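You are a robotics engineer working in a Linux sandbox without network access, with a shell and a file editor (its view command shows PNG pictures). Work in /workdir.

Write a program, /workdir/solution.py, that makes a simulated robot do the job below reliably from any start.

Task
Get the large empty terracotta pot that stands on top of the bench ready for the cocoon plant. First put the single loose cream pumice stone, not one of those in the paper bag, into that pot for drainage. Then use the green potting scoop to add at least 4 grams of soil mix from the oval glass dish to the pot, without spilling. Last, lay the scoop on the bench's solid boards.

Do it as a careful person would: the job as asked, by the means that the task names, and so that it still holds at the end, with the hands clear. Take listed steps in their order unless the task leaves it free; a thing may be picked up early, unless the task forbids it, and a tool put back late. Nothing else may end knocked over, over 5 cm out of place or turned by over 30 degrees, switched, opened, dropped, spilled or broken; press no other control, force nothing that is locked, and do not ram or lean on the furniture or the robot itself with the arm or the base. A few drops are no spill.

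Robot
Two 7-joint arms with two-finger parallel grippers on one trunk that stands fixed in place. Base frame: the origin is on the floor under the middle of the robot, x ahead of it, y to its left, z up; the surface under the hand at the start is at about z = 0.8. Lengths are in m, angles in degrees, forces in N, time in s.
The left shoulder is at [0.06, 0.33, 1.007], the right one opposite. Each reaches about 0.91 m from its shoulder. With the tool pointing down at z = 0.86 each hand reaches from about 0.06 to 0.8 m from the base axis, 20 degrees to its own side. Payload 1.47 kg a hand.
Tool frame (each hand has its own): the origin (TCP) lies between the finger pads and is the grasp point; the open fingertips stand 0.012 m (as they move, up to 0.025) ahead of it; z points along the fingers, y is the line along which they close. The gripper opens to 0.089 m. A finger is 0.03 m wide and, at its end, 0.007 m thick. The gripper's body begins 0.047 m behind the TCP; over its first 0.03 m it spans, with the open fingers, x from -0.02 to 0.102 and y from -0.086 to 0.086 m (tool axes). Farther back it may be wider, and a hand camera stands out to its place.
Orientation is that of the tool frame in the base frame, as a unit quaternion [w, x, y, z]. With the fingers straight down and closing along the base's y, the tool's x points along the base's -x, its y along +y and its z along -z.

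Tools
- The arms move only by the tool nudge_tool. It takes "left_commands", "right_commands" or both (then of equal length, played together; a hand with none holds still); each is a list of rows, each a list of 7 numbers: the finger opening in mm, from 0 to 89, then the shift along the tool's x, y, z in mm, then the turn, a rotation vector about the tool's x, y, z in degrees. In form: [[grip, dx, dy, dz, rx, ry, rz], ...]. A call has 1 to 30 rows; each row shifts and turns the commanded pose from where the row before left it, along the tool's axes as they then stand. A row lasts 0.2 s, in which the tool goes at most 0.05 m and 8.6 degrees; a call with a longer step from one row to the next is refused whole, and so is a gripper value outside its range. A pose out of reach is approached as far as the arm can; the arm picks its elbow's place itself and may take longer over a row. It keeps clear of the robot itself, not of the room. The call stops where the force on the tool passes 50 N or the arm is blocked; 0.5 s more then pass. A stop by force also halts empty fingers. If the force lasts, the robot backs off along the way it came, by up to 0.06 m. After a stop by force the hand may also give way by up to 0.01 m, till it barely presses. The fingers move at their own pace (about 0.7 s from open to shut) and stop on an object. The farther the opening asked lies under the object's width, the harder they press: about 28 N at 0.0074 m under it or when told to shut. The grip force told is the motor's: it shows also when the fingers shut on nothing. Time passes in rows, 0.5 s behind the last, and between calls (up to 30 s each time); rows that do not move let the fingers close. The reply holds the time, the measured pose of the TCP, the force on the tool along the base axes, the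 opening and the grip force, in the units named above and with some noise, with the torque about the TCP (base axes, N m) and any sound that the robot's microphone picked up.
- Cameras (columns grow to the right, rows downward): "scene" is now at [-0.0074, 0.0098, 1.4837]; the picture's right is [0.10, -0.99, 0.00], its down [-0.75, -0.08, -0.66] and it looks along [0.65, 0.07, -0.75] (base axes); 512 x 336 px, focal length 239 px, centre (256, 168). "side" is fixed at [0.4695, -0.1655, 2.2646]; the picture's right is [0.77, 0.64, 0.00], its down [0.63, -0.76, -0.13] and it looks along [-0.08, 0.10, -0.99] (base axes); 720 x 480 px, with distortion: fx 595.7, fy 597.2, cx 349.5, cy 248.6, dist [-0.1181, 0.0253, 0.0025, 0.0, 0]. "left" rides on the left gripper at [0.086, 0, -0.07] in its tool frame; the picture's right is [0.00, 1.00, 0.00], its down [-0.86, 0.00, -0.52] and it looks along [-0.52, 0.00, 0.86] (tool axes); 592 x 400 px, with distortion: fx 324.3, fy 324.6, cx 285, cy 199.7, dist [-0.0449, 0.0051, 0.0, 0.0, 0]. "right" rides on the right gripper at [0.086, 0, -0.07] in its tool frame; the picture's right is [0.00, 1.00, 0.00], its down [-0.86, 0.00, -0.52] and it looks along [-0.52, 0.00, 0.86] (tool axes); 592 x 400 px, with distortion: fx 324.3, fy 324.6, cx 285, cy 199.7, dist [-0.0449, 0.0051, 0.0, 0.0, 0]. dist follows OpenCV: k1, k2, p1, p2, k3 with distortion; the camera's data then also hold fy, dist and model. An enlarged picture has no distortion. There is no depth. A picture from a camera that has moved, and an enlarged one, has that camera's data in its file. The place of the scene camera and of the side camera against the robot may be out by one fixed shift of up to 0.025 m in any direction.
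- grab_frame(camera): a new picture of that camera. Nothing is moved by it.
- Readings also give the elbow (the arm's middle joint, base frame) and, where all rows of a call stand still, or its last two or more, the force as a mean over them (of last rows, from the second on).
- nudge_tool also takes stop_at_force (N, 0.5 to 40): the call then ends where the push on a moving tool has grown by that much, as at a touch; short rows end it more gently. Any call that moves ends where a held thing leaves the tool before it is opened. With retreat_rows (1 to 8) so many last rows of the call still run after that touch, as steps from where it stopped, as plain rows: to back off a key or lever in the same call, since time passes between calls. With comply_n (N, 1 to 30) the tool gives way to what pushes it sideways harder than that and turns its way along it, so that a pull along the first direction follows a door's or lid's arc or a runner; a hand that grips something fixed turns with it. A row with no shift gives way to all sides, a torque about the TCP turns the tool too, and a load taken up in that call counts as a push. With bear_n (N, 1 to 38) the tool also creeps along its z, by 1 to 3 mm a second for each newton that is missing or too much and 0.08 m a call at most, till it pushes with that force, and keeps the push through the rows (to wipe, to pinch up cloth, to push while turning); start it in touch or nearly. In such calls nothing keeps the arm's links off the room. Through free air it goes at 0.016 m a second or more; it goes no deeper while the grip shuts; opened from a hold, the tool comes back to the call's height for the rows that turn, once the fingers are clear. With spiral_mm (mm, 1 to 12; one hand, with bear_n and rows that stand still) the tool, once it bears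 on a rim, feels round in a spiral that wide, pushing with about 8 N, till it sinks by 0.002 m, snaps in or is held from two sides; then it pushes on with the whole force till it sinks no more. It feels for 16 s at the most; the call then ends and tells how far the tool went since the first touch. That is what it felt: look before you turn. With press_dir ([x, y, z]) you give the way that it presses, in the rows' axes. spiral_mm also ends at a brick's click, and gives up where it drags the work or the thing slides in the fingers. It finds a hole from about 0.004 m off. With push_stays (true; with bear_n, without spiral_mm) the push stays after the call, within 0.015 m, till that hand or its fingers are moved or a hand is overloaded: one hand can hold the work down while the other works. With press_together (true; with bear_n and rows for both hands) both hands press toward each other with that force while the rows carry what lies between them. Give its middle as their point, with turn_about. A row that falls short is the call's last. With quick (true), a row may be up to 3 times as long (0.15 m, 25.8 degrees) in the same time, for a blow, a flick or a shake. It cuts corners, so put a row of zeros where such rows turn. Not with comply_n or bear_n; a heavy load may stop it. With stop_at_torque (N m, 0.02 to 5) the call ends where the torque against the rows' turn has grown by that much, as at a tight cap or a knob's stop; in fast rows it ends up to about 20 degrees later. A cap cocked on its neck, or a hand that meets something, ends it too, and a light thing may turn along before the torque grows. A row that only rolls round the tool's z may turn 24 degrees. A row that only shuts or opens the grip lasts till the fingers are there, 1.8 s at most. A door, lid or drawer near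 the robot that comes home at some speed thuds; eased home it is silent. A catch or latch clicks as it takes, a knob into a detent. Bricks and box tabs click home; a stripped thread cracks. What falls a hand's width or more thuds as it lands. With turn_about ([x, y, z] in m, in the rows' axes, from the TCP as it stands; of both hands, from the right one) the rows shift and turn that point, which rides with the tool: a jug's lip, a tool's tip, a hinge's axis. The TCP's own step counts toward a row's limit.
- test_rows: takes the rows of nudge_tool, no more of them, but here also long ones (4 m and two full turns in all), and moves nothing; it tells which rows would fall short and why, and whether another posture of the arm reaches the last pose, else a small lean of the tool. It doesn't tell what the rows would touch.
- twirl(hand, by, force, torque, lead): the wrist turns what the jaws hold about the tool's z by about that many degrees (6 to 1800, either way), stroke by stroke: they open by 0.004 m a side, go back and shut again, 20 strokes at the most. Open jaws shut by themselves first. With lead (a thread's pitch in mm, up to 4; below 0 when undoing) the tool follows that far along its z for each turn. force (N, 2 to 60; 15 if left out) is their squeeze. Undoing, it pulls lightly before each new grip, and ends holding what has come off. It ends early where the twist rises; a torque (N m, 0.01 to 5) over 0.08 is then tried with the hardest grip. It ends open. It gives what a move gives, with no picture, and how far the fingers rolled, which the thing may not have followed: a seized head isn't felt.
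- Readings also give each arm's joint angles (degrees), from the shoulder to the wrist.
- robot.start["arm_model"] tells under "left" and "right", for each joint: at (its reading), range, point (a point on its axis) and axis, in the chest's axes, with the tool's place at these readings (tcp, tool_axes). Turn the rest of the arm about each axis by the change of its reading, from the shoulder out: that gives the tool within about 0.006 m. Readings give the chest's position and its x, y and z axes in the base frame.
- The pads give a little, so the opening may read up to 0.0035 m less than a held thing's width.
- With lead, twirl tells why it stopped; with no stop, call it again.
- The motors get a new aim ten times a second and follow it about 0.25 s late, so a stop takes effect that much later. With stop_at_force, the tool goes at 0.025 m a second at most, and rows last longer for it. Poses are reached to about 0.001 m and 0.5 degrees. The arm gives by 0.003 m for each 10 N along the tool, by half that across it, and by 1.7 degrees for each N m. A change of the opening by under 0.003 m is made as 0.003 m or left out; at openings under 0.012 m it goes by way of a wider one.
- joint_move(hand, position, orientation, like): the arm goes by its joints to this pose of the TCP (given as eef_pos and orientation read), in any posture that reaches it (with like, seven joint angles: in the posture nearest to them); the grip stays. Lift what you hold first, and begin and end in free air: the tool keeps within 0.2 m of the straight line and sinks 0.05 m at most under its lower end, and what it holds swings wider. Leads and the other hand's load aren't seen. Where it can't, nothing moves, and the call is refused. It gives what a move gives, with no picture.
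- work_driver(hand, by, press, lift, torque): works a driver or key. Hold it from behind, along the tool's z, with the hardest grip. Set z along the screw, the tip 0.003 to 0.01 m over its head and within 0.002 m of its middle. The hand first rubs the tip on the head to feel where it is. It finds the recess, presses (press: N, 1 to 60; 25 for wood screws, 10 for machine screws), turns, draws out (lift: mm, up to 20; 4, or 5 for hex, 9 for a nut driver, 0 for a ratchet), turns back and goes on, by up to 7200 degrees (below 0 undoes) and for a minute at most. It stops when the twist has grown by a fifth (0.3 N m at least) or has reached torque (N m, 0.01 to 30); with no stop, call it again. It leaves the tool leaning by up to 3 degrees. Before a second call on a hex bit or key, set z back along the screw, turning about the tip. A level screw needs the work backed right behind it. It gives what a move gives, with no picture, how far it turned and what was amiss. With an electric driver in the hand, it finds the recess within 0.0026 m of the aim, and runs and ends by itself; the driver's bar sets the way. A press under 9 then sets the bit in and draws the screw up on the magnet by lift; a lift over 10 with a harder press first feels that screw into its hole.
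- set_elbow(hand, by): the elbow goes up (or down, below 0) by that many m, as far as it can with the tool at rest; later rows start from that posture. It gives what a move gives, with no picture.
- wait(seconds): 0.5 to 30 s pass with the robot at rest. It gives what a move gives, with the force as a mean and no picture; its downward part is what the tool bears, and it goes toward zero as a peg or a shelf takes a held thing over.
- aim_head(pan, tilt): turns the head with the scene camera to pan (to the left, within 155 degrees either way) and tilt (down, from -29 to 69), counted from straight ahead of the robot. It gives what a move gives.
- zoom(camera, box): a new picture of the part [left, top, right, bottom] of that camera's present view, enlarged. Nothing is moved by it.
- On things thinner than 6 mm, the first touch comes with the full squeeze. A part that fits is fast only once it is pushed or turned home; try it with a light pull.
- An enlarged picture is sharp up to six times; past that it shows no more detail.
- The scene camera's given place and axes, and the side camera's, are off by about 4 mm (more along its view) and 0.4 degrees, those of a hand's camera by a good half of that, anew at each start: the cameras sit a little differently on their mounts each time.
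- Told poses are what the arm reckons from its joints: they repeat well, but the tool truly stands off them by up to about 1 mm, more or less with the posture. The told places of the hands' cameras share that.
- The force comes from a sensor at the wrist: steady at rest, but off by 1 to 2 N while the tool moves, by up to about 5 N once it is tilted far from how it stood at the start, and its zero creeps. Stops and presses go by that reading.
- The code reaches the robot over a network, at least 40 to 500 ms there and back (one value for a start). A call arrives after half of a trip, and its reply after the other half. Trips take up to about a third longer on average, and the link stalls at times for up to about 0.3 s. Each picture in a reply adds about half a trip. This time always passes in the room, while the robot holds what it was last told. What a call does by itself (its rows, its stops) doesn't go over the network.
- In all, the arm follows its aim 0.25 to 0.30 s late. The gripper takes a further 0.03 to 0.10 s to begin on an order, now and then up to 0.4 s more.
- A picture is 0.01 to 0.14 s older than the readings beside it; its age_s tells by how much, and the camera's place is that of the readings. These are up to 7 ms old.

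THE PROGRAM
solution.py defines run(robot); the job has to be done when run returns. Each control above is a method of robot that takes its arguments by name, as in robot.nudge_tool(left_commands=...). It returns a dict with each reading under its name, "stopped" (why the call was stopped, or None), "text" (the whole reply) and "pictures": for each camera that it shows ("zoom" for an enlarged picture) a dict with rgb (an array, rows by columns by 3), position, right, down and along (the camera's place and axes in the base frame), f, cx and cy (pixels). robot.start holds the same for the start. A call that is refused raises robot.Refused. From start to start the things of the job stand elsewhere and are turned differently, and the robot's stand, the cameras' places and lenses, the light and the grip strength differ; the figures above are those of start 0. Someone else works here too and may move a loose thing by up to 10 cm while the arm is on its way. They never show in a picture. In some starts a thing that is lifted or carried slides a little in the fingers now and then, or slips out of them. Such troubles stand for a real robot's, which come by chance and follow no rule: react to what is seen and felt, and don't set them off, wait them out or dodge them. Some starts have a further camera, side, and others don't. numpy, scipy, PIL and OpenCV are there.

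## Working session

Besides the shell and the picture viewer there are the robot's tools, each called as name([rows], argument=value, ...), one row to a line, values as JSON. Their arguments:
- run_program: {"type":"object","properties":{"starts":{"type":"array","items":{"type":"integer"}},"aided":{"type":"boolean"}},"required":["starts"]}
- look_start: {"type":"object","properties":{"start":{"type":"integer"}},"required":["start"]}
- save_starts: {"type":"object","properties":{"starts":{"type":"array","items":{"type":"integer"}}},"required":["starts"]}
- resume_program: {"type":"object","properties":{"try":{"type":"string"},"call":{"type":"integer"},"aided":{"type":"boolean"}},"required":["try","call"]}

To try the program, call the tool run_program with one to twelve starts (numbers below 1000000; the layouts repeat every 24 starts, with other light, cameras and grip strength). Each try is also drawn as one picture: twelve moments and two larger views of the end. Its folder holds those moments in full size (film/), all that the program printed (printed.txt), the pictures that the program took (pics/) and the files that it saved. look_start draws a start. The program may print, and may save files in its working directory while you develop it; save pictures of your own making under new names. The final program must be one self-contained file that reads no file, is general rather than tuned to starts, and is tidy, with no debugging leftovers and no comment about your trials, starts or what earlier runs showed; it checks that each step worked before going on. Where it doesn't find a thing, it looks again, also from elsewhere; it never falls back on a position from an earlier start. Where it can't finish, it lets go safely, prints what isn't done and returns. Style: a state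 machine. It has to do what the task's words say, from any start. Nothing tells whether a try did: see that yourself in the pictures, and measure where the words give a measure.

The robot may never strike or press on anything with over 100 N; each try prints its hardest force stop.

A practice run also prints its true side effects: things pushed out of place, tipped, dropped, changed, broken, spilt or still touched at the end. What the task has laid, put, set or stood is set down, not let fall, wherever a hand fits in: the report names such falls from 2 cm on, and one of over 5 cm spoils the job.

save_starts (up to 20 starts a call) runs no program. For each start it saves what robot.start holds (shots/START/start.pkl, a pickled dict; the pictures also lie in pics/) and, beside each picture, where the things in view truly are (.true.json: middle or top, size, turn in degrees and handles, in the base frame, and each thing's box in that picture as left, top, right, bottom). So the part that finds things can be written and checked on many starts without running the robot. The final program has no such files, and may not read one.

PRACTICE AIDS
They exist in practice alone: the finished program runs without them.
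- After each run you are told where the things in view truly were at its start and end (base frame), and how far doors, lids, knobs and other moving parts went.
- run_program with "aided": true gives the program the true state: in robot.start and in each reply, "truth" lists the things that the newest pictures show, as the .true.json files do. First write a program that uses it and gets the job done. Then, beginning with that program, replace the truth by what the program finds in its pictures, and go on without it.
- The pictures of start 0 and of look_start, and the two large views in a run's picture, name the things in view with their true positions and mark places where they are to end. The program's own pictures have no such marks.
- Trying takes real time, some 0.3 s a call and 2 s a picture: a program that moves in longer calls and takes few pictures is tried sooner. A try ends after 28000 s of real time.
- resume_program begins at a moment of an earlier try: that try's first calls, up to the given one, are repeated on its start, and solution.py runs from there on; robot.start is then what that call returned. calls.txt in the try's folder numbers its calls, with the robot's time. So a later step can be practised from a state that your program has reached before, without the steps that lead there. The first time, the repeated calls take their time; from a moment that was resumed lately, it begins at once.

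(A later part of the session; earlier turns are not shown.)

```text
truly, at the end (base frame, m): pumice stone middle [0.424, -0.221, 0.815], turned -58.0 degrees; large terracotta pot middle [0.45, -0.2, 0.849], turned -90.0 degrees; green potting scoop middle [0.342, -0.39, 0.804], turned -76.0 degrees; oval glass dish middle [0.44, 0.05, 0.826], turned -90.0 degrees; potting bench top [0.51, 0.0, 0.8], turned -90.0 degrees; cream glazed pot middle [0.625, -0.385, 0.858], turned -90.0 degrees; cloth drawer middle [0.467, -0.533, 0.705], slid to 0.0 (shut 0.0, open 0.32); pebble cup middle [0.625, -0.545, 0.838], turned -90.0 degrees; lid middle [0.65, 0.555, 0.894], turned -90.0 degrees; shrivelled leaf middle [0.593, -0.232, 0.803], turned -55.0 degrees; fertiliser jar middle [0.65, 0.555, 0.849], turned -90.0 degrees; kitchen scale tare button middle [0.559, 0.69, 0.819], slid to -0.0 (shut 0.0, open 0.002); fertiliser saucer middle [0.675, 0.39, 0.809], turned -90.0 degrees; label drawer middle [0.467, 0.538, 0.705], slid to 0.0 (shut 0.0, open 0.32); cocoon plant leaf middle [0.622, -0.153, 0.805], turned -140.0 degrees; tweezer spoon middle [0.631, 0.235, 0.805], turned 70.0 degrees
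truly, parts that move: sprung prong of the tweezer spoon turns from 0 (shut) to 15 (open) degrees: -0 at the start, -0 to -0 on the way, -0 at the end; tool drawer slides from 0 (shut) to 320 (open) mm: 0 at the start, 0 to 0 on the way, 0 at the end; label drawer slides from 0 (shut) to 320 (open) mm: 0 at the start, 0 to 0 on the way, 0 at the end; cloth drawer slides from 0 (shut) to 320 (open) mm: 0 at the start, 0 to 0 on the way, 0 at the end; kitchen scale tare button slides from 0 (shut) to 2 (open) mm: -0 at the start, -0 to -0 on the way, -0 at the end
4, 0.2, -0.2] w 0.0888 0.0 None [24.9, -8.1, 7.0, 114.3, 0.4, 59.1, 1.8] []
dish1 [('pumice', [0.424, -0.221, 0.815], -58.0, 120), ('large ', [0.45, -0.2, 0.849], -90.0, 0), ('green ', [0.341, -0.435, 0.804], -72.0, 5), ('oval g', [0.44, 0.05, 0.826], -90.0, 0)]
plan [-13. -22.  -5. 113.  -2.  88. -17.] 0.0 [-0.     0.321  1.299]
t=37.0 jm [0.4007, 0.4493, 1.1204] [-12.3, -21.9, -5.4, 113.2, -2.0, 88.5, -17.4] [-0.0001, 0.3221, 1.298] None
plan [-14. -34.  -6. 142.  -8.  69.  55.] 0.0 [-0.059 -0.306  1.279]
t=39.0 jm [0.35, -0.4636, 1.0037] [-14.1, -34.0, -6.6, 142.0, -8.2, 69.1, 55.1] [-0.0589, -0.3058, 1.2791] None
scoop0 [('pumice', [0.424, -0.221, 0.815], -58.0, 120), ('large ', [0.45, -0.2, 0.849], -90.0, 0), ('green ', [0.341, -0.435, 0.804], -72.0, 5), ('oval g', [0.44, 0.05, 0.826], -90.0, 0)]
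plan [-14. -40.  -1. 142.  -5.  75.  59.] 0.0 [-0.084 -0.296  1.266]
t=40.5 jm [0.3372, -0.4216, 1.0269] [-12.3, -39.9, -2.0, 142.0, -5.8, 75.3, 59.4] [-0.0849, -0.3001, 1.265] None
t=42.2 right at [ 0.3362 -0.4214  0.8561] err [-0.4  0.2 -0.6] 0.2 F [0.3, -0.2, 0.0] w 0.0296 0.0 None [-13.9, -28.0, -2.4, 163.8, -7.8, 41.7, 61.6] []
t=45.2 right at [ 0.3371 -0.4215  0.8258] err [0.5 0.1 3.1] 0.5 F [0.0, 0.2, 0.6] w 0.03 0.2 stopped in row 9 (right hand): the force on the tool changed by as much as was asked; the commanded pose now lies on the row's line, as far along as the tool got [-14.6, -22.1, -2.0, 165.7, -8.6, 33.9, 62.9] []
t=46.1 right at [ 0.3372 -0.4215  0.8279] err [0.1 0.  0.1] 0.1 F [0.1, -0.1, 0.1] w 0.0296 0.1 None [-14.5, -22.6, -2.2, 165.6, -8.6, 34.4, 62.3] []
grip right 0 0.0104 22.0 [-0.2, -0.1, 0.2] [0.337, -0.4217, 0.828]
hold (array([-0.10772996,  0.0003057 ,  0.01795762]), array([[ 9.99986301e-01,  2.87409630e-03,  4.37457311e-03],
       [ 2.87438283e-03, -9.99995867e-01, -5.92138378e-05],
       [ 4.37438484e-03,  7.17872245e-05, -9.99990430e-01]]))
t=48.9 right at [ 0.3364 -0.4211  0.8584] err [-0.6  0.6  0.4] 0.0 F [-0.2, -0.1, 0.0] w 0.0104 22.4 None [-14.1, -28.4, -1.9, 163.7, -7.8, 42.1, 61.7] []
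t=50.3 right at [ 0.3367 -0.4227  0.9904] err [ -0.3  -1.  -17.6] 0.2 F [-0.1, -0.1, 0.2] w 0.0 18.0 stopped in row 4 (right hand): the held thing left the tool; the commanded pose is now the measured one [-13.6, -39.7, -1.3, 148.0, -5.6, 68.9, 59.1] []
held0 [('pumice', [0.424, -0.221, 0.815], -58.0, 120), ('large ', [0.45, -0.2, 0.849], -90.0, 0), ('green ', [0.342, -0.39, 0.804], -76.0, 5), ('oval g', [0.44, 0.05, 0.826], -90.0, 0)]

start 99: the program ran to its end; ended at 109 s after 62 calls; force stops 0; side effects: none; picture: runs/014_start99/film.png
truly, at the start (base frame, m): pumice stone middle [0.517, 0.529, 0.811], turned -99.0 degrees; large terracotta pot middle [0.371, -0.214, 0.849], turned 37.0 degrees; green potting scoop middle [0.425, -0.437, 0.804], turned 32.0 degrees; oval glass dish middle [0.44, 0.1, 0.826], turned -90.0 degrees; potting bench top [0.51, 0.05, 0.8], turned -90.0 degrees; cocoon plant leaf middle [0.578, -0.028, 0.805], turned 40.0 degrees; cocoon plant leaf middle [0.633, 0.041, 0.805], turned -70.0 degrees; sprung prong of the tweezer spoon middle [0.615, 0.261, 0.805], turned to -0.0 degrees (shut 0.0, open 15.0); shrivelled leaf middle [0.593, -0.182, 0.803], turned -55.0 degrees; cream glazed pot middle [0.625, -0.335, 0.858], turned -90.0 degrees
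truly, at the end (base frame, m): pumice stone middle [0.35, -0.234, 0.815], turned -48.0 degrees; large terracotta pot middle [0.371, -0.214, 0.849], turned 37.0 degrees; green potting scoop middle [0.427, -0.438, 0.804], turned 32.0 degrees; oval glass dish middle [0.44, 0.1, 0.826], turned -90.0 degrees; potting bench top [0.51, 0.05, 0.8], turned -90.0 degrees; shrivelled leaf middle [0.593, -0.182, 0.803], turned -55.0 degrees; cream glazed pot middle [0.625, -0.335, 0.858], turned -90.0 degrees; cocoon plant leaf middle [0.578, -0.028, 0.805], turned 40.0 degrees; cocoon plant leaf middle [0.622, -0.103, 0.805], turned -140.0 degrees; tool drawer middle [0.466, 0.05, 0.705], slid to 0.0 (shut 0.0, open 0.32); cloth drawer middle [0.467, -0.483, 0.705], slid to 0.0 (shut 0.0, open 0.32); cocoon plant leaf middle [0.633, 0.041, 0.805], turned -70.0 degrees; pebble cup middle [0.625, -0.495, 0.838], turned -90.0 degrees
truly, parts that move: sprung prong of the tweezer spoon turns from 0 (shut) to 15 (open) degrees: -0 at the start, -0 to -0 on the way, -0 at the end; label drawer slides from 0 (shut) to 320 (open) mm: 0 at the start, 0 to 0 on the way, 0 at the end; kitchen scale tare button slides from 0 (shut) to 2 (open) mm: -0 at the start, -0 to -0 on the way, -0 at the end; tool drawer slides from 0 (shut) to 320 (open) mm: 0 at the start, 0 to 0 on the way, 0 at the end; cloth drawer slides from 0 (shut) to 320 (open) mm: 0 at the start, 0 to 0 on the way, 0 at the end
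.3, 149.0, -1.6, 64.4, -70.8] []
load2 [('pumice', [0.35, -0.234, 0.815], -48.0, 120), ('large ', [0.371, -0.214, 0.849], 37.0, 0), ('green ', [0.36, -0.279, 0.93], 80.0, 0), ('oval g', [0.44, 0.1, 0.826], -90.0, 0)]
t=88.8 right at [ 0.3674 -0.236   0.9898] err [-0.1 -1.  -0.1] 0.4 F [-0.1, 0.2, -0.6] w 0.0104 28.0 None [18.5, 15.2, 29.1, 113.7, -39.2, 118.7, -24.5] []
t=91.6 right at [ 0.3573 -0.2892  0.9955] err [-0.6  0.4 -0.1] 0.2 F [-0.6, -0.4, 0.3] w 0.0104 27.9 None [10.9, -35.4, -2.7, 143.7, -1.3, 71.3, -70.6] []
empty [('pumice', [0.35, -0.234, 0.815], -48.0, 120), ('large ', [0.371, -0.214, 0.849], 37.0, 0), ('green ', [0.359, -0.278, 0.972], 80.0, 0), ('oval g', [0.44, 0.1, 0.826], -90.0, 0)]
plan [-16. -24.  -3. 131.   3.  69. -52.] 0.0 [-0.007 -0.313  1.296]
t=94.6 jm [0.4136, -0.4435, 1.0275] [-15.2, -23.5, -4.3, 130.7, 2.7, 69.5, -51.8] [-0.0079, -0.3161, 1.2973] None
lay [('pumice', [0.35, -0.234, 0.815], -48.0, 120), ('large ', [0.371, -0.214, 0.849], 37.0, 0), ('green ', [0.424, -0.436, 1.004], 32.0, 5), ('oval g', [0.44, 0.1, 0.826], -90.0, 0)]
t=97.7 right at [ 0.4161 -0.445   0.8439] err [ 1.9 -1.   1.2] 0.6 F [0.0, -0.3, -0.2] w 0.0104 28.0 None [-13.4, -8.7, -6.2, 150.2, 5.9, 34.7, -55.7] []
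t=100.0 right at [ 0.4155 -0.4446  0.8279] err [ 1.3 -0.6 10.2] 0.3 F [-0.1, -0.1, 0.0] w 0.0104 27.7 stopped in row 7 (right hand): the force on the tool changed by as much as was asked; the commanded pose now lies on the row's line, as far along as the tool got [-13.1, -6.0, -6.2, 150.6, 6.5, 32.2, -56.1] []
grip right 26 0.0256 0.0 [-0.1, -0.2, 0.2] [0.4156, -0.4446, 0.828]
t=103.3 right at [ 0.4142 -0.4444  1.0272] err [-1.4  0.2 -0.8] 0.0 F [-0.2, -0.3, -0.5] w 0.0256 0.0 None [-13.7, -23.6, -5.6, 130.8, 1.9, 69.3, -50.9] []
plan [-23. -28.  -6. 113.  -0.  91. -29.] 0.0 [-0.027 -0.298  1.29 ]
t=104.8 jm [0.3502, -0.5005, 1.1609] [-22.5, -28.6, -6.7, 112.7, -0.8, 90.9, -28.5] [-0.0299, -0.2999, 1.289] None
plan [ 48.  16.  14. 104.  -9.  41.  12.] 0.0 [0.136 0.226 1.275]
t=108.0 jm [0.3674, -0.207, 0.9688] [47.2, 15.6, 14.9, 104.2, -9.6, 41.1, 12.1] [0.137, 0.2269, 1.2752] None
pot2 [('pumice', [0.35, -0.234, 0.815], -48.0, 120), ('large ', [0.371, -0.214, 0.849], 37.0, 0), ('green ', [0.427, -0.438, 0.804], 32.0, 5), ('oval g', [0.44, 0.1, 0.826], -90.0, 0)]
endz [('pumice', [0.35, -0.234, 0.815], -48.0, 120), ('large ', [0.371, -0.214, 0.849], 37.0, 0), ('green ', [0.427, -0.438, 0.804], 32.0, 5), ('oval g', [0.44, 0.1, 0.826], -90.0, 0)]

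start 100: the program ran to its end; ended at 103 s after 62 calls; force stops 0; side effects: something was spilt; picture: runs/014_start100/film.png
truly, at the start (base frame, m): pumice stone middle [0.514, 0.363, 0.811], turned 177.0 degrees; large terracotta pot middle [0.418, -0.123, 0.849], turned -176.0 degrees; green potting scoop middle [0.348, -0.296, 0.804], turned 154.0 degrees; oval glass dish middle [0.398, 0.137, 0.826], turned -90.0 degrees; potting bench top [0.51, 0.05, 0.8], turned -90.0 degrees; cocoon plant leaf middle [0.578, -0.028, 0.805], turned 40.0 degrees; shrivelled leaf middle [0.593, -0.182, 0.803], turned -55.0 degrees
truly, at the end (base frame, m): pumice stone middle [0.425, -0.118, 0.818], turned 110.0 degrees; large terracotta pot middle [0.418, -0.123, 0.849], turned -176.0 degrees; green potting scoop middle [0.349, -0.297, 0.804], turned 155.0 degrees; oval glass dish middle [0.398, 0.137, 0.826], turned -90.0 degrees; potting bench top [0.51, 0.05, 0.8], turned -90.0 degrees; cocoon plant leaf middle [0.578, -0.028, 0.805], turned 40.0 degrees; shrivelled leaf middle [0.593, -0.182, 0.803], turned -55.0 degrees; cocoon plant leaf middle [0.622, -0.103, 0.805], turned -140.0 degrees; cocoon plant leaf middle [0.633, 0.041, 0.805], turned -70.0 degrees; tool drawer middle [0.466, 0.05, 0.705], slid to 0.0 (shut 0.0, open 0.32); cream glazed pot middle [0.625, -0.335, 0.858], turned -90.0 degrees; pebble cup middle [0.625, -0.495, 0.838], turned -90.0 degrees
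truly, parts that move: sprung prong of the tweezer spoon turns from 0 (shut) to 15 (open) degrees: -0 at the start, -0 to -0 on the way, -0 at the end; label drawer slides from 0 (shut) to 320 (open) mm: 0 at the start, 0 to 0 on the way, 0 at the end; tool drawer slides from 0 (shut) to 320 (open) mm: 0 at the start, 0 to 0 on the way, 0 at the end; kitchen scale tare button slides from 0 (shut) to 2 (open) mm: -0 at the start, -0 to -0 on the way, -0 at the end; cloth drawer slides from 0 (shut) to 320 (open) mm: 0 at the start, 0 to 0 on the way, 0 at the end

load2 [('pumice', [0.425, -0.118, 0.818], 110.0, 27), ('large ', [0.418, -0.123, 0.849], -176.0, 0), ('green ', [0.406, -0.19, 0.93], 81.0, 1), ('oval g', [0.398, 0.137, 0.826], -90.0, 0)]
t=82.8 right at [ 0.4156 -0.1432  0.9919] err [0.5 0.1 0.6] 0.5 F [0.4, -0.6, 0.1] w 0.0105 27.8 None [51.2, 32.0, -2.7, 87.3, -35.8, 123.5, -33.5] []
t=85.6 right at [ 0.405  -0.1996  0.9962] err [-0.2  0.1 -0.6] 0.2 F [0.0, 0.1, 0.4] w 0.0105 28.2 None [38.9, -21.4, -15.9, 132.5, -6.4, 68.3, -53.8] []
empty [('pumice', [0.425, -0.118, 0.818], 110.0, 27), ('large ', [0.418, -0.123, 0.849], -176.0, 0), ('green ', [0.406, -0.189, 0.971], 81.0, 0), ('oval g', [0.398, 0.137, 0.826], -90.0, 0)]
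plan [  47.  -38.  -32.  134.  -16.   84. -131.] 0.0 [-0.021 -0.456  1.264]
t=88.7 jm [0.3606, -0.3014, 1.0284] [45.8, -38.1, -32.0, 134.0, -15.5, 83.5, -131.5] [-0.022, -0.4542, 1.265] None
lay [('pumice', [0.425, -0.118, 0.818], 110.0, 27), ('large ', [0.418, -0.123, 0.849], -176.0, 0), ('green ', [0.349, -0.296, 1.004], 155.0, 5), ('oval g', [0.398, 0.137, 0.826], -90.0, 0)]
t=90.9 right at [ 0.3611 -0.3019  0.844 ] err [ 0.2 -0.4  0.2] 0.1 F [0.4, -0.5, 0.4] w 0.0105 27.3 None [46.8, -24.2, -44.8, 155.9, -19.5, 47.8, -134.9] []
t=93.2 right at [ 0.3614 -0.3023  0.8285] err [ 0.5 -0.8  9.7] 0.1 F [0.0, -0.1, 0.9] w 0.0105 28.0 stopped in row 8 (right hand): the force on the tool changed by as much as was asked; the commanded pose now lies on the row's line, as far along as the tool got [47.9, -21.1, -46.5, 156.8, -18.5, 43.9, -136.1] []
grip right 26 0.0257 0.2 [0.5, -0.2, 0.4] [0.3614, -0.3023, 0.8285]
t=96.2 right at [ 0.36   -0.3023  1.0284] err [-1.4  0.  -0.1] 0.2 F [0.1, 0.5, 0.0] w 0.0257 0.0 None [44.3, -38.1, -30.9, 134.4, -15.2, 83.2, -132.1] []
plan [ -8. -30. -16. 113.  -6.  92. -23.] 0.0 [-0.042 -0.329  1.287]
t=99.4 jm [0.3497, -0.4996, 1.1601] [-7.4, -29.9, -16.5, 112.6, -6.3, 91.7, -22.6] [-0.0441, -0.3309, 1.286] None
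plan [ 37.   6.  15. 116.  -1.  38.  -3.] 0.0 [0.119 0.27  1.293]
t=102.2 jm [0.4148, -0.1165, 0.9688] [36.7, 6.5, 14.9, 116.0, -0.8, 38.0, -3.2] [0.1187, 0.269, 1.292] None
pot2 [('pumice', [0.425, -0.118, 0.818], 110.0, 27), ('large ', [0.418, -0.123, 0.849], -176.0, 0), ('green ', [0.349, -0.297, 0.804], 155.0, 5), ('oval g', [0.398, 0.137, 0.826], -90.0, 0)]
endz [('pumice', [0.425, -0.118, 0.818], 110.0, 27), ('large ', [0.418, -0.123, 0.849], -176.0, 0), ('green ', [0.349, -0.297, 0.804], 155.0, 5), ('oval g', [0.398, 0.137, 0.826], -90.0, 0)]

start 101: the program ran to its end; ended at 88 s after 62 calls; force stops 0; side effects: spilled 3 ml or g; something was spilt; picture: runs/014_start101/film.png
truly, at the start (base frame, m): pumice stone middle [0.286, 0.346, 0.811], turned 179.0 degrees; large terracotta pot middle [0.359, -0.159, 0.849], turned 82.0 degrees; green potting scoop middle [0.329, -0.382, 0.804], turned 8.0 degrees; oval glass dish middle [0.324, 0.122, 0.826], turned -104.0 degrees; potting bench top [0.46, 0.05, 0.8], turned -90.0 degrees; cocoon plant leaf middle [0.528, -0.028, 0.805], turned 40.0 degrees; cocoon plant leaf middle [0.583, 0.041, 0.805], turned -70.0 degrees; sprung prong of the tweezer spoon middle [0.565, 0.261, 0.805], turned to -0.0 degrees (shut 0.0, open 15.0); shrivelled leaf middle [0.543, -0.182, 0.803], turned -55.0 degrees; cream glazed pot middle [0.575, -0.335, 0.858], turned -90.0 degrees; tweezer spoon middle [0.581, 0.285, 0.805], turned 70.0 degrees; cocoon plant leaf middle [0.572, -0.103, 0.805], turned -140.0 degrees; tool drawer middle [0.416, 0.05, 0.705], slid to 0.0 (shut 0.0, open 0.32)
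truly, at the end (base frame, m): pumice stone middle [0.383, -0.151, 0.815], turned 96.0 degrees; large terracotta pot middle [0.359, -0.159, 0.849], turned 82.0 degrees; green potting scoop middle [0.33, -0.382, 0.804], turned 9.0 degrees; oval glass dish middle [0.324, 0.122, 0.826], turned -104.0 degrees; potting bench top [0.46, 0.05, 0.8], turned -90.0 degrees; shrivelled leaf middle [0.543, -0.182, 0.803], turned -55.0 degrees; cocoon plant leaf middle [0.528, -0.028, 0.805], turned 40.0 degrees; cocoon plant leaf middle [0.572, -0.103, 0.805], turned -140.0 degrees; cream glazed pot middle [0.575, -0.335, 0.858], turned -90.0 degrees; tool drawer middle [0.416, 0.05, 0.705], slid to 0.0 (shut 0.0, open 0.32); cocoon plant leaf middle [0.583, 0.041, 0.805], turned -70.0 degrees; pebble cup middle [0.575, -0.495, 0.838], turned -90.0 degrees; cloth drawer middle [0.417, -0.483, 0.705], slid to 0.0 (shut 0.0, open 0.32)
truly, parts that move: sprung prong of the tweezer spoon turns from 0 (shut) to 15 (open) degrees: -0 at the start, -0 to -0 on the way, -0 at the end; tool drawer slides from 0 (shut) to 320 (open) mm: 0 at the start, 0 to 0 on the way, 0 at the end; label drawer slides from 0 (shut) to 320 (open) mm: 0 at the start, 0 to 0 on the way, 0 at the end; cloth drawer slides from 0 (shut) to 320 (open) mm: 0 at the start, 0 to 0 on the way, 0 at the end; kitchen scale tare button slides from 0 (shut) to 2 (open) mm: -0 at the start, -0 to -0 on the way, -0 at the end
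24.1, 148.1, 15.0, 67.0, -75.5] []
load2 [('pumice', [0.383, -0.151, 0.815], 96.0, 120), ('large ', [0.359, -0.159, 0.849], 82.0, 0), ('green ', [0.348, -0.225, 0.932], 81.0, 0), ('oval g', [0.324, 0.122, 0.826], -104.0, 0)]
t=72.4 right at [ 0.3566 -0.1803  0.9906] err [ 0.9  0.7 -0.4] 0.3 F [0.2, 0.4, -0.7] w 0.0103 23.7 None [3.4, 33.1, 57.6, 102.1, -41.5, 134.1, -9.2] []
t=75.1 right at [ 0.3462 -0.2359  0.9952] err [0.2 0.1 0.2] 0.3 F [0.0, 0.5, -0.1] w 0.0103 23.9 None [-12.5, -38.3, 24.5, 142.5, 15.7, 74.3, -77.4] []
empty [('pumice', [0.383, -0.151, 0.815], 96.0, 120), ('large ', [0.359, -0.159, 0.849], 82.0, 0), ('green ', [0.348, -0.225, 0.971], 81.0, 0), ('oval g', [0.324, 0.122, 0.826], -104.0, 0)]
plan [-16. -48.   1. 147.   3.  77. -24.] 0.0 [-0.117 -0.278  1.241]
t=77.3 jm [0.3154, -0.385, 1.0269] [-15.2, -48.3, 0.7, 146.8, 3.0, 77.2, -22.8] [-0.1171, -0.2811, 1.2409] None
lay [('pumice', [0.383, -0.151, 0.815], 96.0, 120), ('large ', [0.359, -0.159, 0.849], 82.0, 0), ('green ', [0.329, -0.383, 1.004], 8.0, 5), ('oval g', [0.324, 0.122, 0.826], -104.0, 0)]
t=79.1 right at [ 0.3139 -0.3843  0.8421] err [-1.2  0.2  0.1] 0.4 F [-0.2, 0.5, 0.0] w 0.0103 24.1 None [-13.6, -35.7, 0.2, 171.8, 3.9, 39.5, -24.6] []
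t=81.3 right at [ 0.3153 -0.3843  0.8271] err [ 0.2  0.2 10.1] 0.4 F [-0.7, 0.3, 1.0] w 0.0103 23.9 stopped in row 8 (right hand): the force on the tool changed by as much as was asked; the commanded pose now lies on the row's line, as far along as the tool got [-13.3, -31.9, 0.1, 172.7, 4.2, 34.9, -24.8] []
grip right 26 0.0259 0.1 [-0.3, 0.3, 0.1] [0.3153, -0.3843, 0.827]
t=84.0 right at [ 0.3159 -0.3836  1.0263] err [ 0.6  0.7 -0.7] 0.2 F [-0.2, 0.5, 0.3] w 0.0259 0.0 None [-13.6, -48.4, -0.3, 147.0, 2.2, 76.9, -22.4] []
plan [-23. -28.  -6. 113.  -0.  91. -29.] 0.0 [-0.027 -0.298  1.29 ]
t=85.6 jm [0.3501, -0.5005, 1.1602] [-22.4, -28.3, -6.8, 112.5, -0.9, 91.2, -28.4] [-0.028, -0.3001, 1.29] None
plan [ 41.   6.  18. 117.  -5.  38.   7.] 0.0 [0.108 0.266 1.294]
t=87.7 jm [0.3543, -0.1551, 0.9692] [35.2, 6.4, 24.7, 116.4, -7.2, 38.3, 9.2] [0.1127, 0.2661, 1.2928] None
pot2 [('pumice', [0.383, -0.151, 0.815], 96.0, 120), ('large ', [0.359, -0.159, 0.849], 82.0, 0), ('green ', [0.33, -0.382, 0.804], 9.0, 5), ('oval g', [0.324, 0.122, 0.826], -104.0, 0)]
endz [('pumice', [0.383, -0.151, 0.815], 96.0, 120), ('large ', [0.359, -0.159, 0.849], 82.0, 0), ('green ', [0.33, -0.382, 0.804], 9.0, 5), ('oval g', [0.324, 0.122, 0.826], -104.0, 0)]

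start 102: the program ran to its end; ended at 89 s after 62 calls; force stops 0; side effects: something was spilt; picture: runs/014_start102/film.png
truly, at the start (base frame, m): pumice stone middle [0.468, 0.358, 0.811], turned 89.0 degrees; large terracotta pot middle [0.471, -0.194, 0.849], turned -80.0 degrees; green potting scoop middle [0.395, -0.336, 0.804], turned -19.0 degrees; oval glass dish middle [0.369, 0.105, 0.826], turned -80.0 degrees; potting bench top [0.51, 0.05, 0.8], turned -90.0 degrees
truly, at the end (base frame, m): pumice stone middle [0.486, -0.183, 0.815], turned 107.0 degrees; large terracotta pot middle [0.471, -0.194, 0.849], turned -80.0 degrees; green potting scoop middle [0.381, -0.331, 0.804], turned -19.0 degrees; oval glass dish middle [0.369, 0.105, 0.826], turned -80.0 degrees; potting bench top [0.51, 0.05, 0.8], turned -90.0 degrees; shrivelled leaf middle [0.593, -0.182, 0.803], turned -55.0 degrees; cocoon plant leaf middle [0.622, -0.103, 0.805], turned -140.0 degrees; cream glazed pot middle [0.625, -0.335, 0.858], turned -90.0 degrees; cocoon plant leaf middle [0.578, -0.028, 0.805], turned 40.0 degrees; cocoon plant leaf middle [0.633, 0.041, 0.805], turned -70.0 degrees; tool drawer middle [0.466, 0.05, 0.705], slid to 0.0 (shut 0.0, open 0.32); pebble cup middle [0.625, -0.495, 0.838], turned -90.0 degrees; cloth drawer middle [0.467, -0.483, 0.705], slid to 0.0 (shut 0.0, open 0.32)
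truly, parts that move: sprung prong of the tweezer spoon turns from 0 (shut) to 15 (open) degrees: -0 at the start, -0 to -0 on the way, -0 at the end; label drawer slides from 0 (shut) to 320 (open) mm: 0 at the start, 0 to 0 on the way, 0 at the end; tool drawer slides from 0 (shut) to 320 (open) mm: 0 at the start, 0 to 0 on the way, 0 at the end; cloth drawer slides from 0 (shut) to 320 (open) mm: 0 at the start, 0 to 0 on the way, 0 at the end
, -13.4, 23.1, 131.9, 6.1, 60.4, -76.4] []
load2 [('pumice', [0.486, -0.183, 0.815], 107.0, 120), ('large ', [0.471, -0.194, 0.849], -80.0, 0), ('green ', [0.458, -0.265, 0.929], 80.0, 2), ('oval g', [0.369, 0.105, 0.826], -80.0, 0)]
t=72.2 right at [ 0.4678 -0.2144  0.9912] err [ 0.5 -0.1  0.7] 0.3 F [0.0, 0.3, -2.1] w 0.01 25.8 None [12.2, 34.9, 37.1, 89.7, -53.5, 128.7, -28.5] []
t=75.0 right at [ 0.4577 -0.2697  0.9961] err [ 0.2  0.2 -0.2] 0.4 F [0.0, 0.0, -0.1] w 0.0096 25.7 None [-16.9, -15.2, 23.2, 126.6, 6.4, 67.6, -76.9] []
empty [('pumice', [0.486, -0.183, 0.815], 107.0, 120), ('large ', [0.471, -0.194, 0.849], -80.0, 0), ('green ', [0.458, -0.27, 0.969], 80.0, 3), ('oval g', [0.369, 0.105, 0.826], -80.0, 0)]
plan [ -8. -35.   7. 139.   3.  71.  17.] 0.0 [-0.065 -0.307  1.276]
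t=77.9 jm [0.3822, -0.3318, 1.0283] [-7.6, -35.4, 6.6, 139.4, 2.5, 70.9, 16.5] [-0.0651, -0.3068, 1.2759] None
lay [('pumice', [0.486, -0.183, 0.815], 107.0, 120), ('large ', [0.471, -0.194, 0.849], -80.0, 0), ('green ', [0.381, -0.331, 1.001], -19.0, 1), ('oval g', [0.369, 0.105, 0.826], -80.0, 0)]
t=79.8 right at [ 0.3829 -0.3312  0.8442] err [0.4 0.4 0.8] 0.0 F [-0.5, 0.1, 0.1] w 0.0092 25.5 None [-7.7, -20.1, 8.9, 160.8, 2.5, 34.2, 18.1] []
t=81.5 right at [ 0.3825 -0.3318  0.8325] err [ 0.  -0.2 14.1] 0.2 F [-0.1, 0.3, 0.0] w 0.0092 25.8 stopped in row 6 (right hand): the force on the tool changed by as much as was asked; the commanded pose now lies on the row's line, as far along as the tool got [-7.9, -17.9, 9.1, 161.4, 2.2, 31.5, 18.3] []
grip right 26 0.026 0.1 [0.0, 0.2, 0.1] [0.3826, -0.3319, 0.8339]
t=84.4 right at [ 0.3822 -0.3318  1.0328] err [-0.4  0.1 -1.1] 0.2 F [-0.2, 0.1, -0.3] w 0.026 0.0 None [-7.1, -35.5, 6.2, 138.7, 2.3, 71.6, 16.7] []
plan [-23. -28.  -6. 113.  -0.  91. -29.] 0.0 [-0.027 -0.298  1.29 ]
t=86.3 jm [0.3498, -0.5002, 1.1599] [-22.4, -28.4, -6.7, 112.6, -0.9, 91.2, -28.5] [-0.0292, -0.3001, 1.29] None
plan [46. 23.  7. 93. -2. 44. -2.] 0.0 [0.168 0.21  1.257]
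t=88.4 jm [0.467, -0.1891, 0.9689] [46.1, 23.1, 6.6, 93.1, -2.5, 44.1, -1.9] [0.169, 0.2081, 1.256] None
pot2 [('pumice', [0.486, -0.183, 0.815], 107.0, 120), ('large ', [0.471, -0.194, 0.849], -80.0, 0), ('green ', [0.381, -0.331, 0.804], -19.0, 5), ('oval g', [0.369, 0.105, 0.826], -80.0, 0)]
endz [('pumice', [0.486, -0.183, 0.815], 107.0, 120), ('large ', [0.471, -0.194, 0.849], -80.0, 0), ('green ', [0.381, -0.331, 0.804], -19.0, 5), ('oval g', [0.369, 0.105, 0.826], -80.0, 0)]

start 103: the program ran to its end; ended at 112 s after 62 calls; force stops 0; side effects: none; picture: runs/014_start103/film.png
truly, at the start (base frame, m): pumice stone middle [0.337, 0.402, 0.811], turned -177.0 degrees; large terracotta pot middle [0.387, -0.175, 0.849], turned 113.0 degrees; green potting scoop middle [0.453, -0.374, 0.804], turned 50.0 degrees; oval glass dish middle [0.44, 0.15, 0.826], turned -90.0 degrees; potting bench top [0.51, 0.1, 0.8], turned -90.0 degrees; cocoon plant leaf middle [0.578, 0.022, 0.805], turned 40.0 degrees; cocoon plant leaf middle [0.633, 0.091, 0.805], turned -70.0 degrees; cocoon plant leaf middle [0.622, -0.053, 0.805], turned -140.0 degrees; tool drawer middle [0.466, 0.1, 0.705], slid to 0.0 (shut 0.0, open 0.32); shrivelled leaf middle [0.593, -0.132, 0.803], turned -55.0 degrees
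truly, at the end (base frame, m): pumice stone middle [0.407, -0.153, 0.819], turned 115.0 degrees; large terracotta pot middle [0.387, -0.175, 0.849], turned 113.0 degrees; green potting scoop middle [0.453, -0.374, 0.804], turned 51.0 degrees; oval glass dish middle [0.44, 0.15, 0.826], turned -90.0 degrees; potting bench top [0.51, 0.1, 0.8], turned -90.0 degrees; shrivelled leaf middle [0.593, -0.132, 0.803], turned -55.0 degrees; cream glazed pot middle [0.625, -0.285, 0.858], turned -90.0 degrees; cocoon plant leaf middle [0.622, -0.053, 0.805], turned -140.0 degrees; cocoon plant leaf middle [0.578, 0.022, 0.805], turned 40.0 degrees; cloth drawer middle [0.467, -0.433, 0.705], slid to 0.0 (shut 0.0, open 0.32); tool drawer middle [0.466, 0.1, 0.705], slid to 0.0 (shut 0.0, open 0.32); pebble cup middle [0.625, -0.445, 0.838], turned -90.0 degrees; cocoon plant leaf middle [0.633, 0.091, 0.805], turned -70.0 degrees
truly, parts that move: tool drawer slides from 0 (shut) to 320 (open) mm: 0 at the start, 0 to 0 on the way, 0 at the end; sprung prong of the tweezer spoon turns from 0 (shut) to 15 (open) degrees: -0 at the start, -0 to -0 on the way, -0 at the end; label drawer slides from 0 (shut) to 320 (open) mm: 0 at the start, 0 to 0 on the way, 0 at the end; cloth drawer slides from 0 (shut) to 320 (open) mm: 0 at the start, 0 to 0 on the way, 0 at the end
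28.7, -1.6, 145.8, -0.9, 62.5, -65.3] []
load2 [('pumice', [0.407, -0.153, 0.819], 115.0, 64), ('large ', [0.387, -0.175, 0.849], 113.0, 0), ('green ', [0.376, -0.241, 0.931], 80.0, 0), ('oval g', [0.44, 0.15, 0.826], -90.0, 0)]
t=91.8 right at [ 0.3836 -0.195   0.9908] err [-0.1  0.9 -0.1] 0.3 F [-0.6, -0.1, 0.6] w 0.0104 27.6 None [27.7, 22.6, 23.0, 103.3, -39.4, 123.1, -25.3] []
t=94.8 right at [ 0.3746 -0.252   0.996 ] err [ 0.6 -0.5  0.1] 0.3 F [-0.1, 0.1, 0.0] w 0.0104 27.8 None [15.3, -29.8, -1.1, 139.8, -0.6, 70.0, -65.8] []
empty [('pumice', [0.407, -0.153, 0.819], 115.0, 64), ('large ', [0.387, -0.175, 0.849], 113.0, 0), ('green ', [0.377, -0.24, 0.971], 81.0, 0), ('oval g', [0.44, 0.15, 0.826], -90.0, 0)]
plan [ -3. -20.  -6. 127.   2.  70. -60.] 0.0 [ 0.01  -0.333  1.3  ]
t=97.2 jm [0.4447, -0.3853, 1.0285] [-2.2, -19.6, -7.0, 127.0, 1.6, 69.9, -59.4] [0.0109, -0.3351, 1.3011] None
lay [('pumice', [0.407, -0.153, 0.819], 115.0, 64), ('large ', [0.387, -0.175, 0.849], 113.0, 0), ('green ', [0.454, -0.375, 1.005], 51.0, 4), ('oval g', [0.44, 0.15, 0.826], -90.0, 0)]
t=99.7 right at [ 0.4446 -0.3841  0.8429] err [ 0.1  0.7 -0.1] 0.1 F [-0.3, 0.2, 0.0] w 0.0104 27.3 None [-1.0, -5.3, -8.6, 146.3, 5.5, 36.5, -64.1] []
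t=102.0 right at [ 0.4448 -0.3842  0.8277] err [0.3 0.6 9.7] 0.2 F [-0.1, 0.2, 0.1] w 0.0104 27.8 stopped in row 7 (right hand): the force on the tool changed by as much as was asked; the commanded pose now lies on the row's line, as far along as the tool got [-0.8, -2.9, -8.6, 146.9, 6.6, 33.6, -65.1] []
grip right 26 0.026 0.1 [-0.1, 0.2, 0.2] [0.4449, -0.3843, 0.8291]
t=105.3 right at [ 0.4444 -0.3849  1.0277] err [-0.5 -0.6 -1.4] 0.4 F [0.0, 0.3, -0.1] w 0.026 0.1 None [-1.6, -19.8, -7.8, 127.3, 1.9, 69.8, -59.8] []
plan [-21. -28.  -8. 113.  -1.  91. -28.] 0.0 [-0.03  -0.303  1.289]
t=108.0 jm [0.3502, -0.5003, 1.159] [-20.0, -28.3, -8.4, 112.5, -1.6, 91.3, -27.7] [-0.03, -0.305, 1.2899] None
plan [ 41.  11.  17. 111.  -6.  39.   7.] 0.0 [0.129 0.249 1.285]
t=110.4 jm [0.3831, -0.1708, 0.9693] [40.6, 11.3, 17.8, 110.2, -7.1, 39.2, 7.2] [0.13, 0.2478, 1.2849] None
pot2 [('pumice', [0.407, -0.153, 0.819], 115.0, 64), ('large ', [0.387, -0.175, 0.849], 113.0, 0), ('green ', [0.453, -0.374, 0.804], 51.0, 5), ('oval g', [0.44, 0.15, 0.826], -90.0, 0)]
endz [('pumice', [0.407, -0.153, 0.819], 115.0, 64), ('large ', [0.387, -0.175, 0.849], 113.0, 0), ('green ', [0.453, -0.374, 0.804], 51.0, 5), ('oval g', [0.44, 0.15, 0.826], -90.0, 0)]

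start 104: the program ran to its end; ended at 100 s after 62 calls; force stops 0; side effects: none; picture: runs/014_start104/film.png
truly, at the start (base frame, m): pumice stone middle [0.534, 0.436, 0.811], turned 17.0 degrees; large terracotta pot middle [0.4, -0.15, 0.849], turned -90.0 degrees; green potting scoop middle [0.4, -0.41, 0.804], turned -135.0 degrees; oval glass dish middle [0.368, 0.12, 0.826], turned 86.0 degrees; potting bench top [0.46, 0.05, 0.8], turned -90.0 degrees; shrivelled leaf middle [0.543, -0.182, 0.803], turned -55.0 degrees; sprung prong of the tweezer spoon middle [0.565, 0.261, 0.805], turned to -0.0 degrees (shut 0.0, open 15.0); cream glazed pot middle [0.575, -0.335, 0.858], turned -90.0 degrees; cocoon plant leaf middle [0.528, -0.028, 0.805], turned 40.0 degrees; cocoon plant leaf middle [0.583, 0.041, 0.805], turned -70.0 degrees; cocoon plant leaf middle [0.572, -0.103, 0.805], turned -140.0 degrees; tweezer spoon middle [0.581, 0.285, 0.805], turned 70.0 degrees
truly, at the end (base frame, m): pumice stone middle [0.37, -0.162, 0.815], turned -25.0 degrees; large terracotta pot middle [0.4, -0.15, 0.849], turned -90.0 degrees; green potting scoop middle [0.4, -0.409, 0.804], turned -135.0 degrees; oval glass dish middle [0.368, 0.12, 0.826], turned 86.0 degrees; potting bench top [0.46, 0.05, 0.8], turned -90.0 degrees; shrivelled leaf middle [0.543, -0.182, 0.803], turned -55.0 degrees; cocoon plant leaf middle [0.528, -0.028, 0.805], turned 40.0 degrees; cocoon plant leaf middle [0.572, -0.103, 0.805], turned -140.0 degrees; cream glazed pot middle [0.575, -0.335, 0.858], turned -90.0 degrees; cocoon plant leaf middle [0.583, 0.041, 0.805], turned -70.0 degrees; tool drawer middle [0.416, 0.05, 0.705], slid to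 0.0 (shut 0.0, open 0.32); pebble cup middle [0.575, -0.495, 0.838], turned -90.0 degrees; cloth drawer middle [0.417, -0.483, 0.705], slid to 0.0 (shut 0.0, open 0.32)
truly, parts that move: sprung prong of the tweezer spoon turns from 0 (shut) to 15 (open) degrees: -0 at the start, -0 to -0 on the way, -0 at the end; label drawer slides from 0 (shut) to 320 (open) mm: 0 at the start, 0 to 0 on the way, 0 at the end; kitchen scale tare button slides from 0 (shut) to 2 (open) mm: -0 at the start, -0 to -0 on the way, -0 at the end; tool drawer slides from 0 (shut) to 320 (open) mm: 0 at the start, 0 to 0 on the way, 0 at the end; cloth drawer slides from 0 (shut) to 320 (open) mm: 0 at the start, 0 to 0 on the way, 0 at the end
.9 None [8.7, -24.9, 8.0, 142.6, 4.0, 61.9, -65.7] []
load2 [('pumice', [0.37, -0.162, 0.815], -25.0, 120), ('large ', [0.4, -0.15, 0.849], -90.0, 0), ('green ', [0.388, -0.215, 0.931], 80.0, 0), ('oval g', [0.368, 0.12, 0.826], 86.0, 0)]
t=78.0 right at [ 0.3977 -0.1701  0.9912] err [ 0.9  0.6 -0.1] 0.3 F [-0.5, -0.1, -1.6] w 0.0104 27.7 None [23.5, 29.7, 30.8, 94.6, -41.6, 128.6, -22.5] []
t=80.9 right at [ 0.3873 -0.2268  0.9963] err [ 0.3 -0.   0. ] 0.2 F [0.1, 0.0, -0.3] w 0.0104 27.8 None [6.1, -26.2, 9.7, 136.8, 4.7, 69.1, -66.9] []
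empty [('pumice', [0.37, -0.162, 0.815], -25.0, 120), ('large ', [0.4, -0.15, 0.849], -90.0, 0), ('green ', [0.39, -0.215, 0.971], 80.0, 0), ('oval g', [0.368, 0.12, 0.826], 86.0, 0)]
plan [-28. -22.  17. 128.   2.  77. 122.] 0.0 [ 0.01  -0.286  1.297]
t=85.8 jm [0.4096, -0.3993, 1.0286] [-28.5, -22.4, 16.9, 127.4, 1.9, 76.8, 121.5] [0.01, -0.286, 1.2971] None
lay [('pumice', [0.37, -0.162, 0.815], -25.0, 120), ('large ', [0.4, -0.15, 0.849], -90.0, 0), ('green ', [0.4, -0.409, 1.005], -135.0, 5), ('oval g', [0.368, 0.12, 0.826], 86.0, 0)]
t=87.7 right at [ 0.4099 -0.3993  0.8435] err [0.3 0.4 0.2] 0.2 F [-0.1, -0.1, -0.4] w 0.0104 28.2 None [-29.1, -8.3, 20.0, 147.6, -1.9, 43.1, 126.9] []
t=89.8 right at [ 0.4096 -0.3993  0.8279] err [-0.   0.4  9.6] 0.1 F [-0.5, -0.3, 0.4] w 0.0104 28.2 stopped in row 7 (right hand): the force on the tool changed by as much as was asked; the commanded pose now lies on the row's line, as far along as the tool got [-29.3, -5.9, 20.1, 148.3, -3.3, 40.2, 128.2] []
grip right 26 0.026 0.1 [-0.4, -0.2, -0.1] [0.4096, -0.3993, 0.8278]
t=92.8 right at [ 0.4099 -0.4007  1.0275] err [ 0.3 -1.4 -0.3] 0.1 F [0.1, -0.3, -0.6] w 0.026 0.1 None [-27.8, -22.3, 16.2, 127.6, 1.7, 76.5, 121.5] []
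plan [-27. -28.  -4. 113.   1.  91. -30.] 0.0 [-0.024 -0.292  1.29 ]
t=96.7 jm [0.3499, -0.4998, 1.16] [-24.9, -28.1, -5.1, 112.4, 0.2, 91.4, -29.7] [-0.0249, -0.2949, 1.29] None
plan [ 39.   8.  17. 114.  -4.  38.   2.] 0.0 [0.123 0.26  1.29 ]
t=99.5 jm [0.3966, -0.1432, 0.9689] [33.9, 8.6, 21.5, 114.0, -5.0, 37.9, 3.2] [0.1258, 0.2631, 1.2892] None
pot2 [('pumice', [0.37, -0.162, 0.815], -25.0, 120), ('large ', [0.4, -0.15, 0.849], -90.0, 0), ('green ', [0.4, -0.409, 0.804], -135.0, 5), ('oval g', [0.368, 0.12, 0.826], 86.0, 0)]
endz [('pumice', [0.37, -0.162, 0.815], -25.0, 120), ('large ', [0.4, -0.15, 0.849], -90.0, 0), ('green ', [0.4, -0.409, 0.804], -135.0, 5), ('oval g', [0.368, 0.12, 0.826], 86.0, 0)]

start 105: the program ran to its end; ended at 108 s after 62 calls; force stops 0; side effects: something was spilt; picture: runs/014_start105/film.png
truly, at the start (base frame, m): pumice stone middle [0.534, 0.181, 0.811], turned 48.0 degrees; large terracotta pot middle [0.339, -0.145, 0.849], turned 70.0 degrees; green potting scoop middle [0.318, -0.29, 0.804], turned -179.0 degrees; oval glass dish middle [0.319, 0.122, 0.826], turned 97.0 degrees; potting bench top [0.46, 0.05, 0.8], turned -90.0 degrees; cocoon plant leaf middle [0.528, -0.028, 0.805], turned 40.0 degrees; cocoon plant leaf middle [0.583, 0.041, 0.805], turned -70.0 degrees; sprung prong of the tweezer spoon middle [0.565, 0.261, 0.805], turned to -0.0 degrees (shut 0.0, open 15.0); cream glazed pot middle [0.575, -0.335, 0.858], turned -90.0 degrees; shrivelled leaf middle [0.543, -0.182, 0.803], turned -55.0 degrees; cocoon plant leaf middle [0.572, -0.103, 0.805], turned -140.0 degrees
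truly, at the end (base frame, m): pumice stone middle [0.307, -0.147, 0.815], turned -98.0 degrees; large terracotta pot middle [0.339, -0.145, 0.849], turned 70.0 degrees; green potting scoop middle [0.318, -0.29, 0.804], turned -179.0 degrees; oval glass dish middle [0.319, 0.122, 0.826], turned 97.0 degrees; potting bench top [0.46, 0.05, 0.8], turned -90.0 degrees; shrivelled leaf middle [0.543, -0.182, 0.803], turned -55.0 degrees; cocoon plant leaf middle [0.528, -0.028, 0.805], turned 40.0 degrees; cocoon plant leaf middle [0.572, -0.103, 0.805], turned -140.0 degrees; cream glazed pot middle [0.575, -0.335, 0.858], turned -90.0 degrees; tool drawer middle [0.416, 0.05, 0.705], slid to 0.0 (shut 0.0, open 0.32); cocoon plant leaf middle [0.583, 0.041, 0.805], turned -70.0 degrees; pebble cup middle [0.575, -0.495, 0.838], turned -90.0 degrees; cloth drawer middle [0.417, -0.483, 0.705], slid to 0.0 (shut 0.0, open 0.32)
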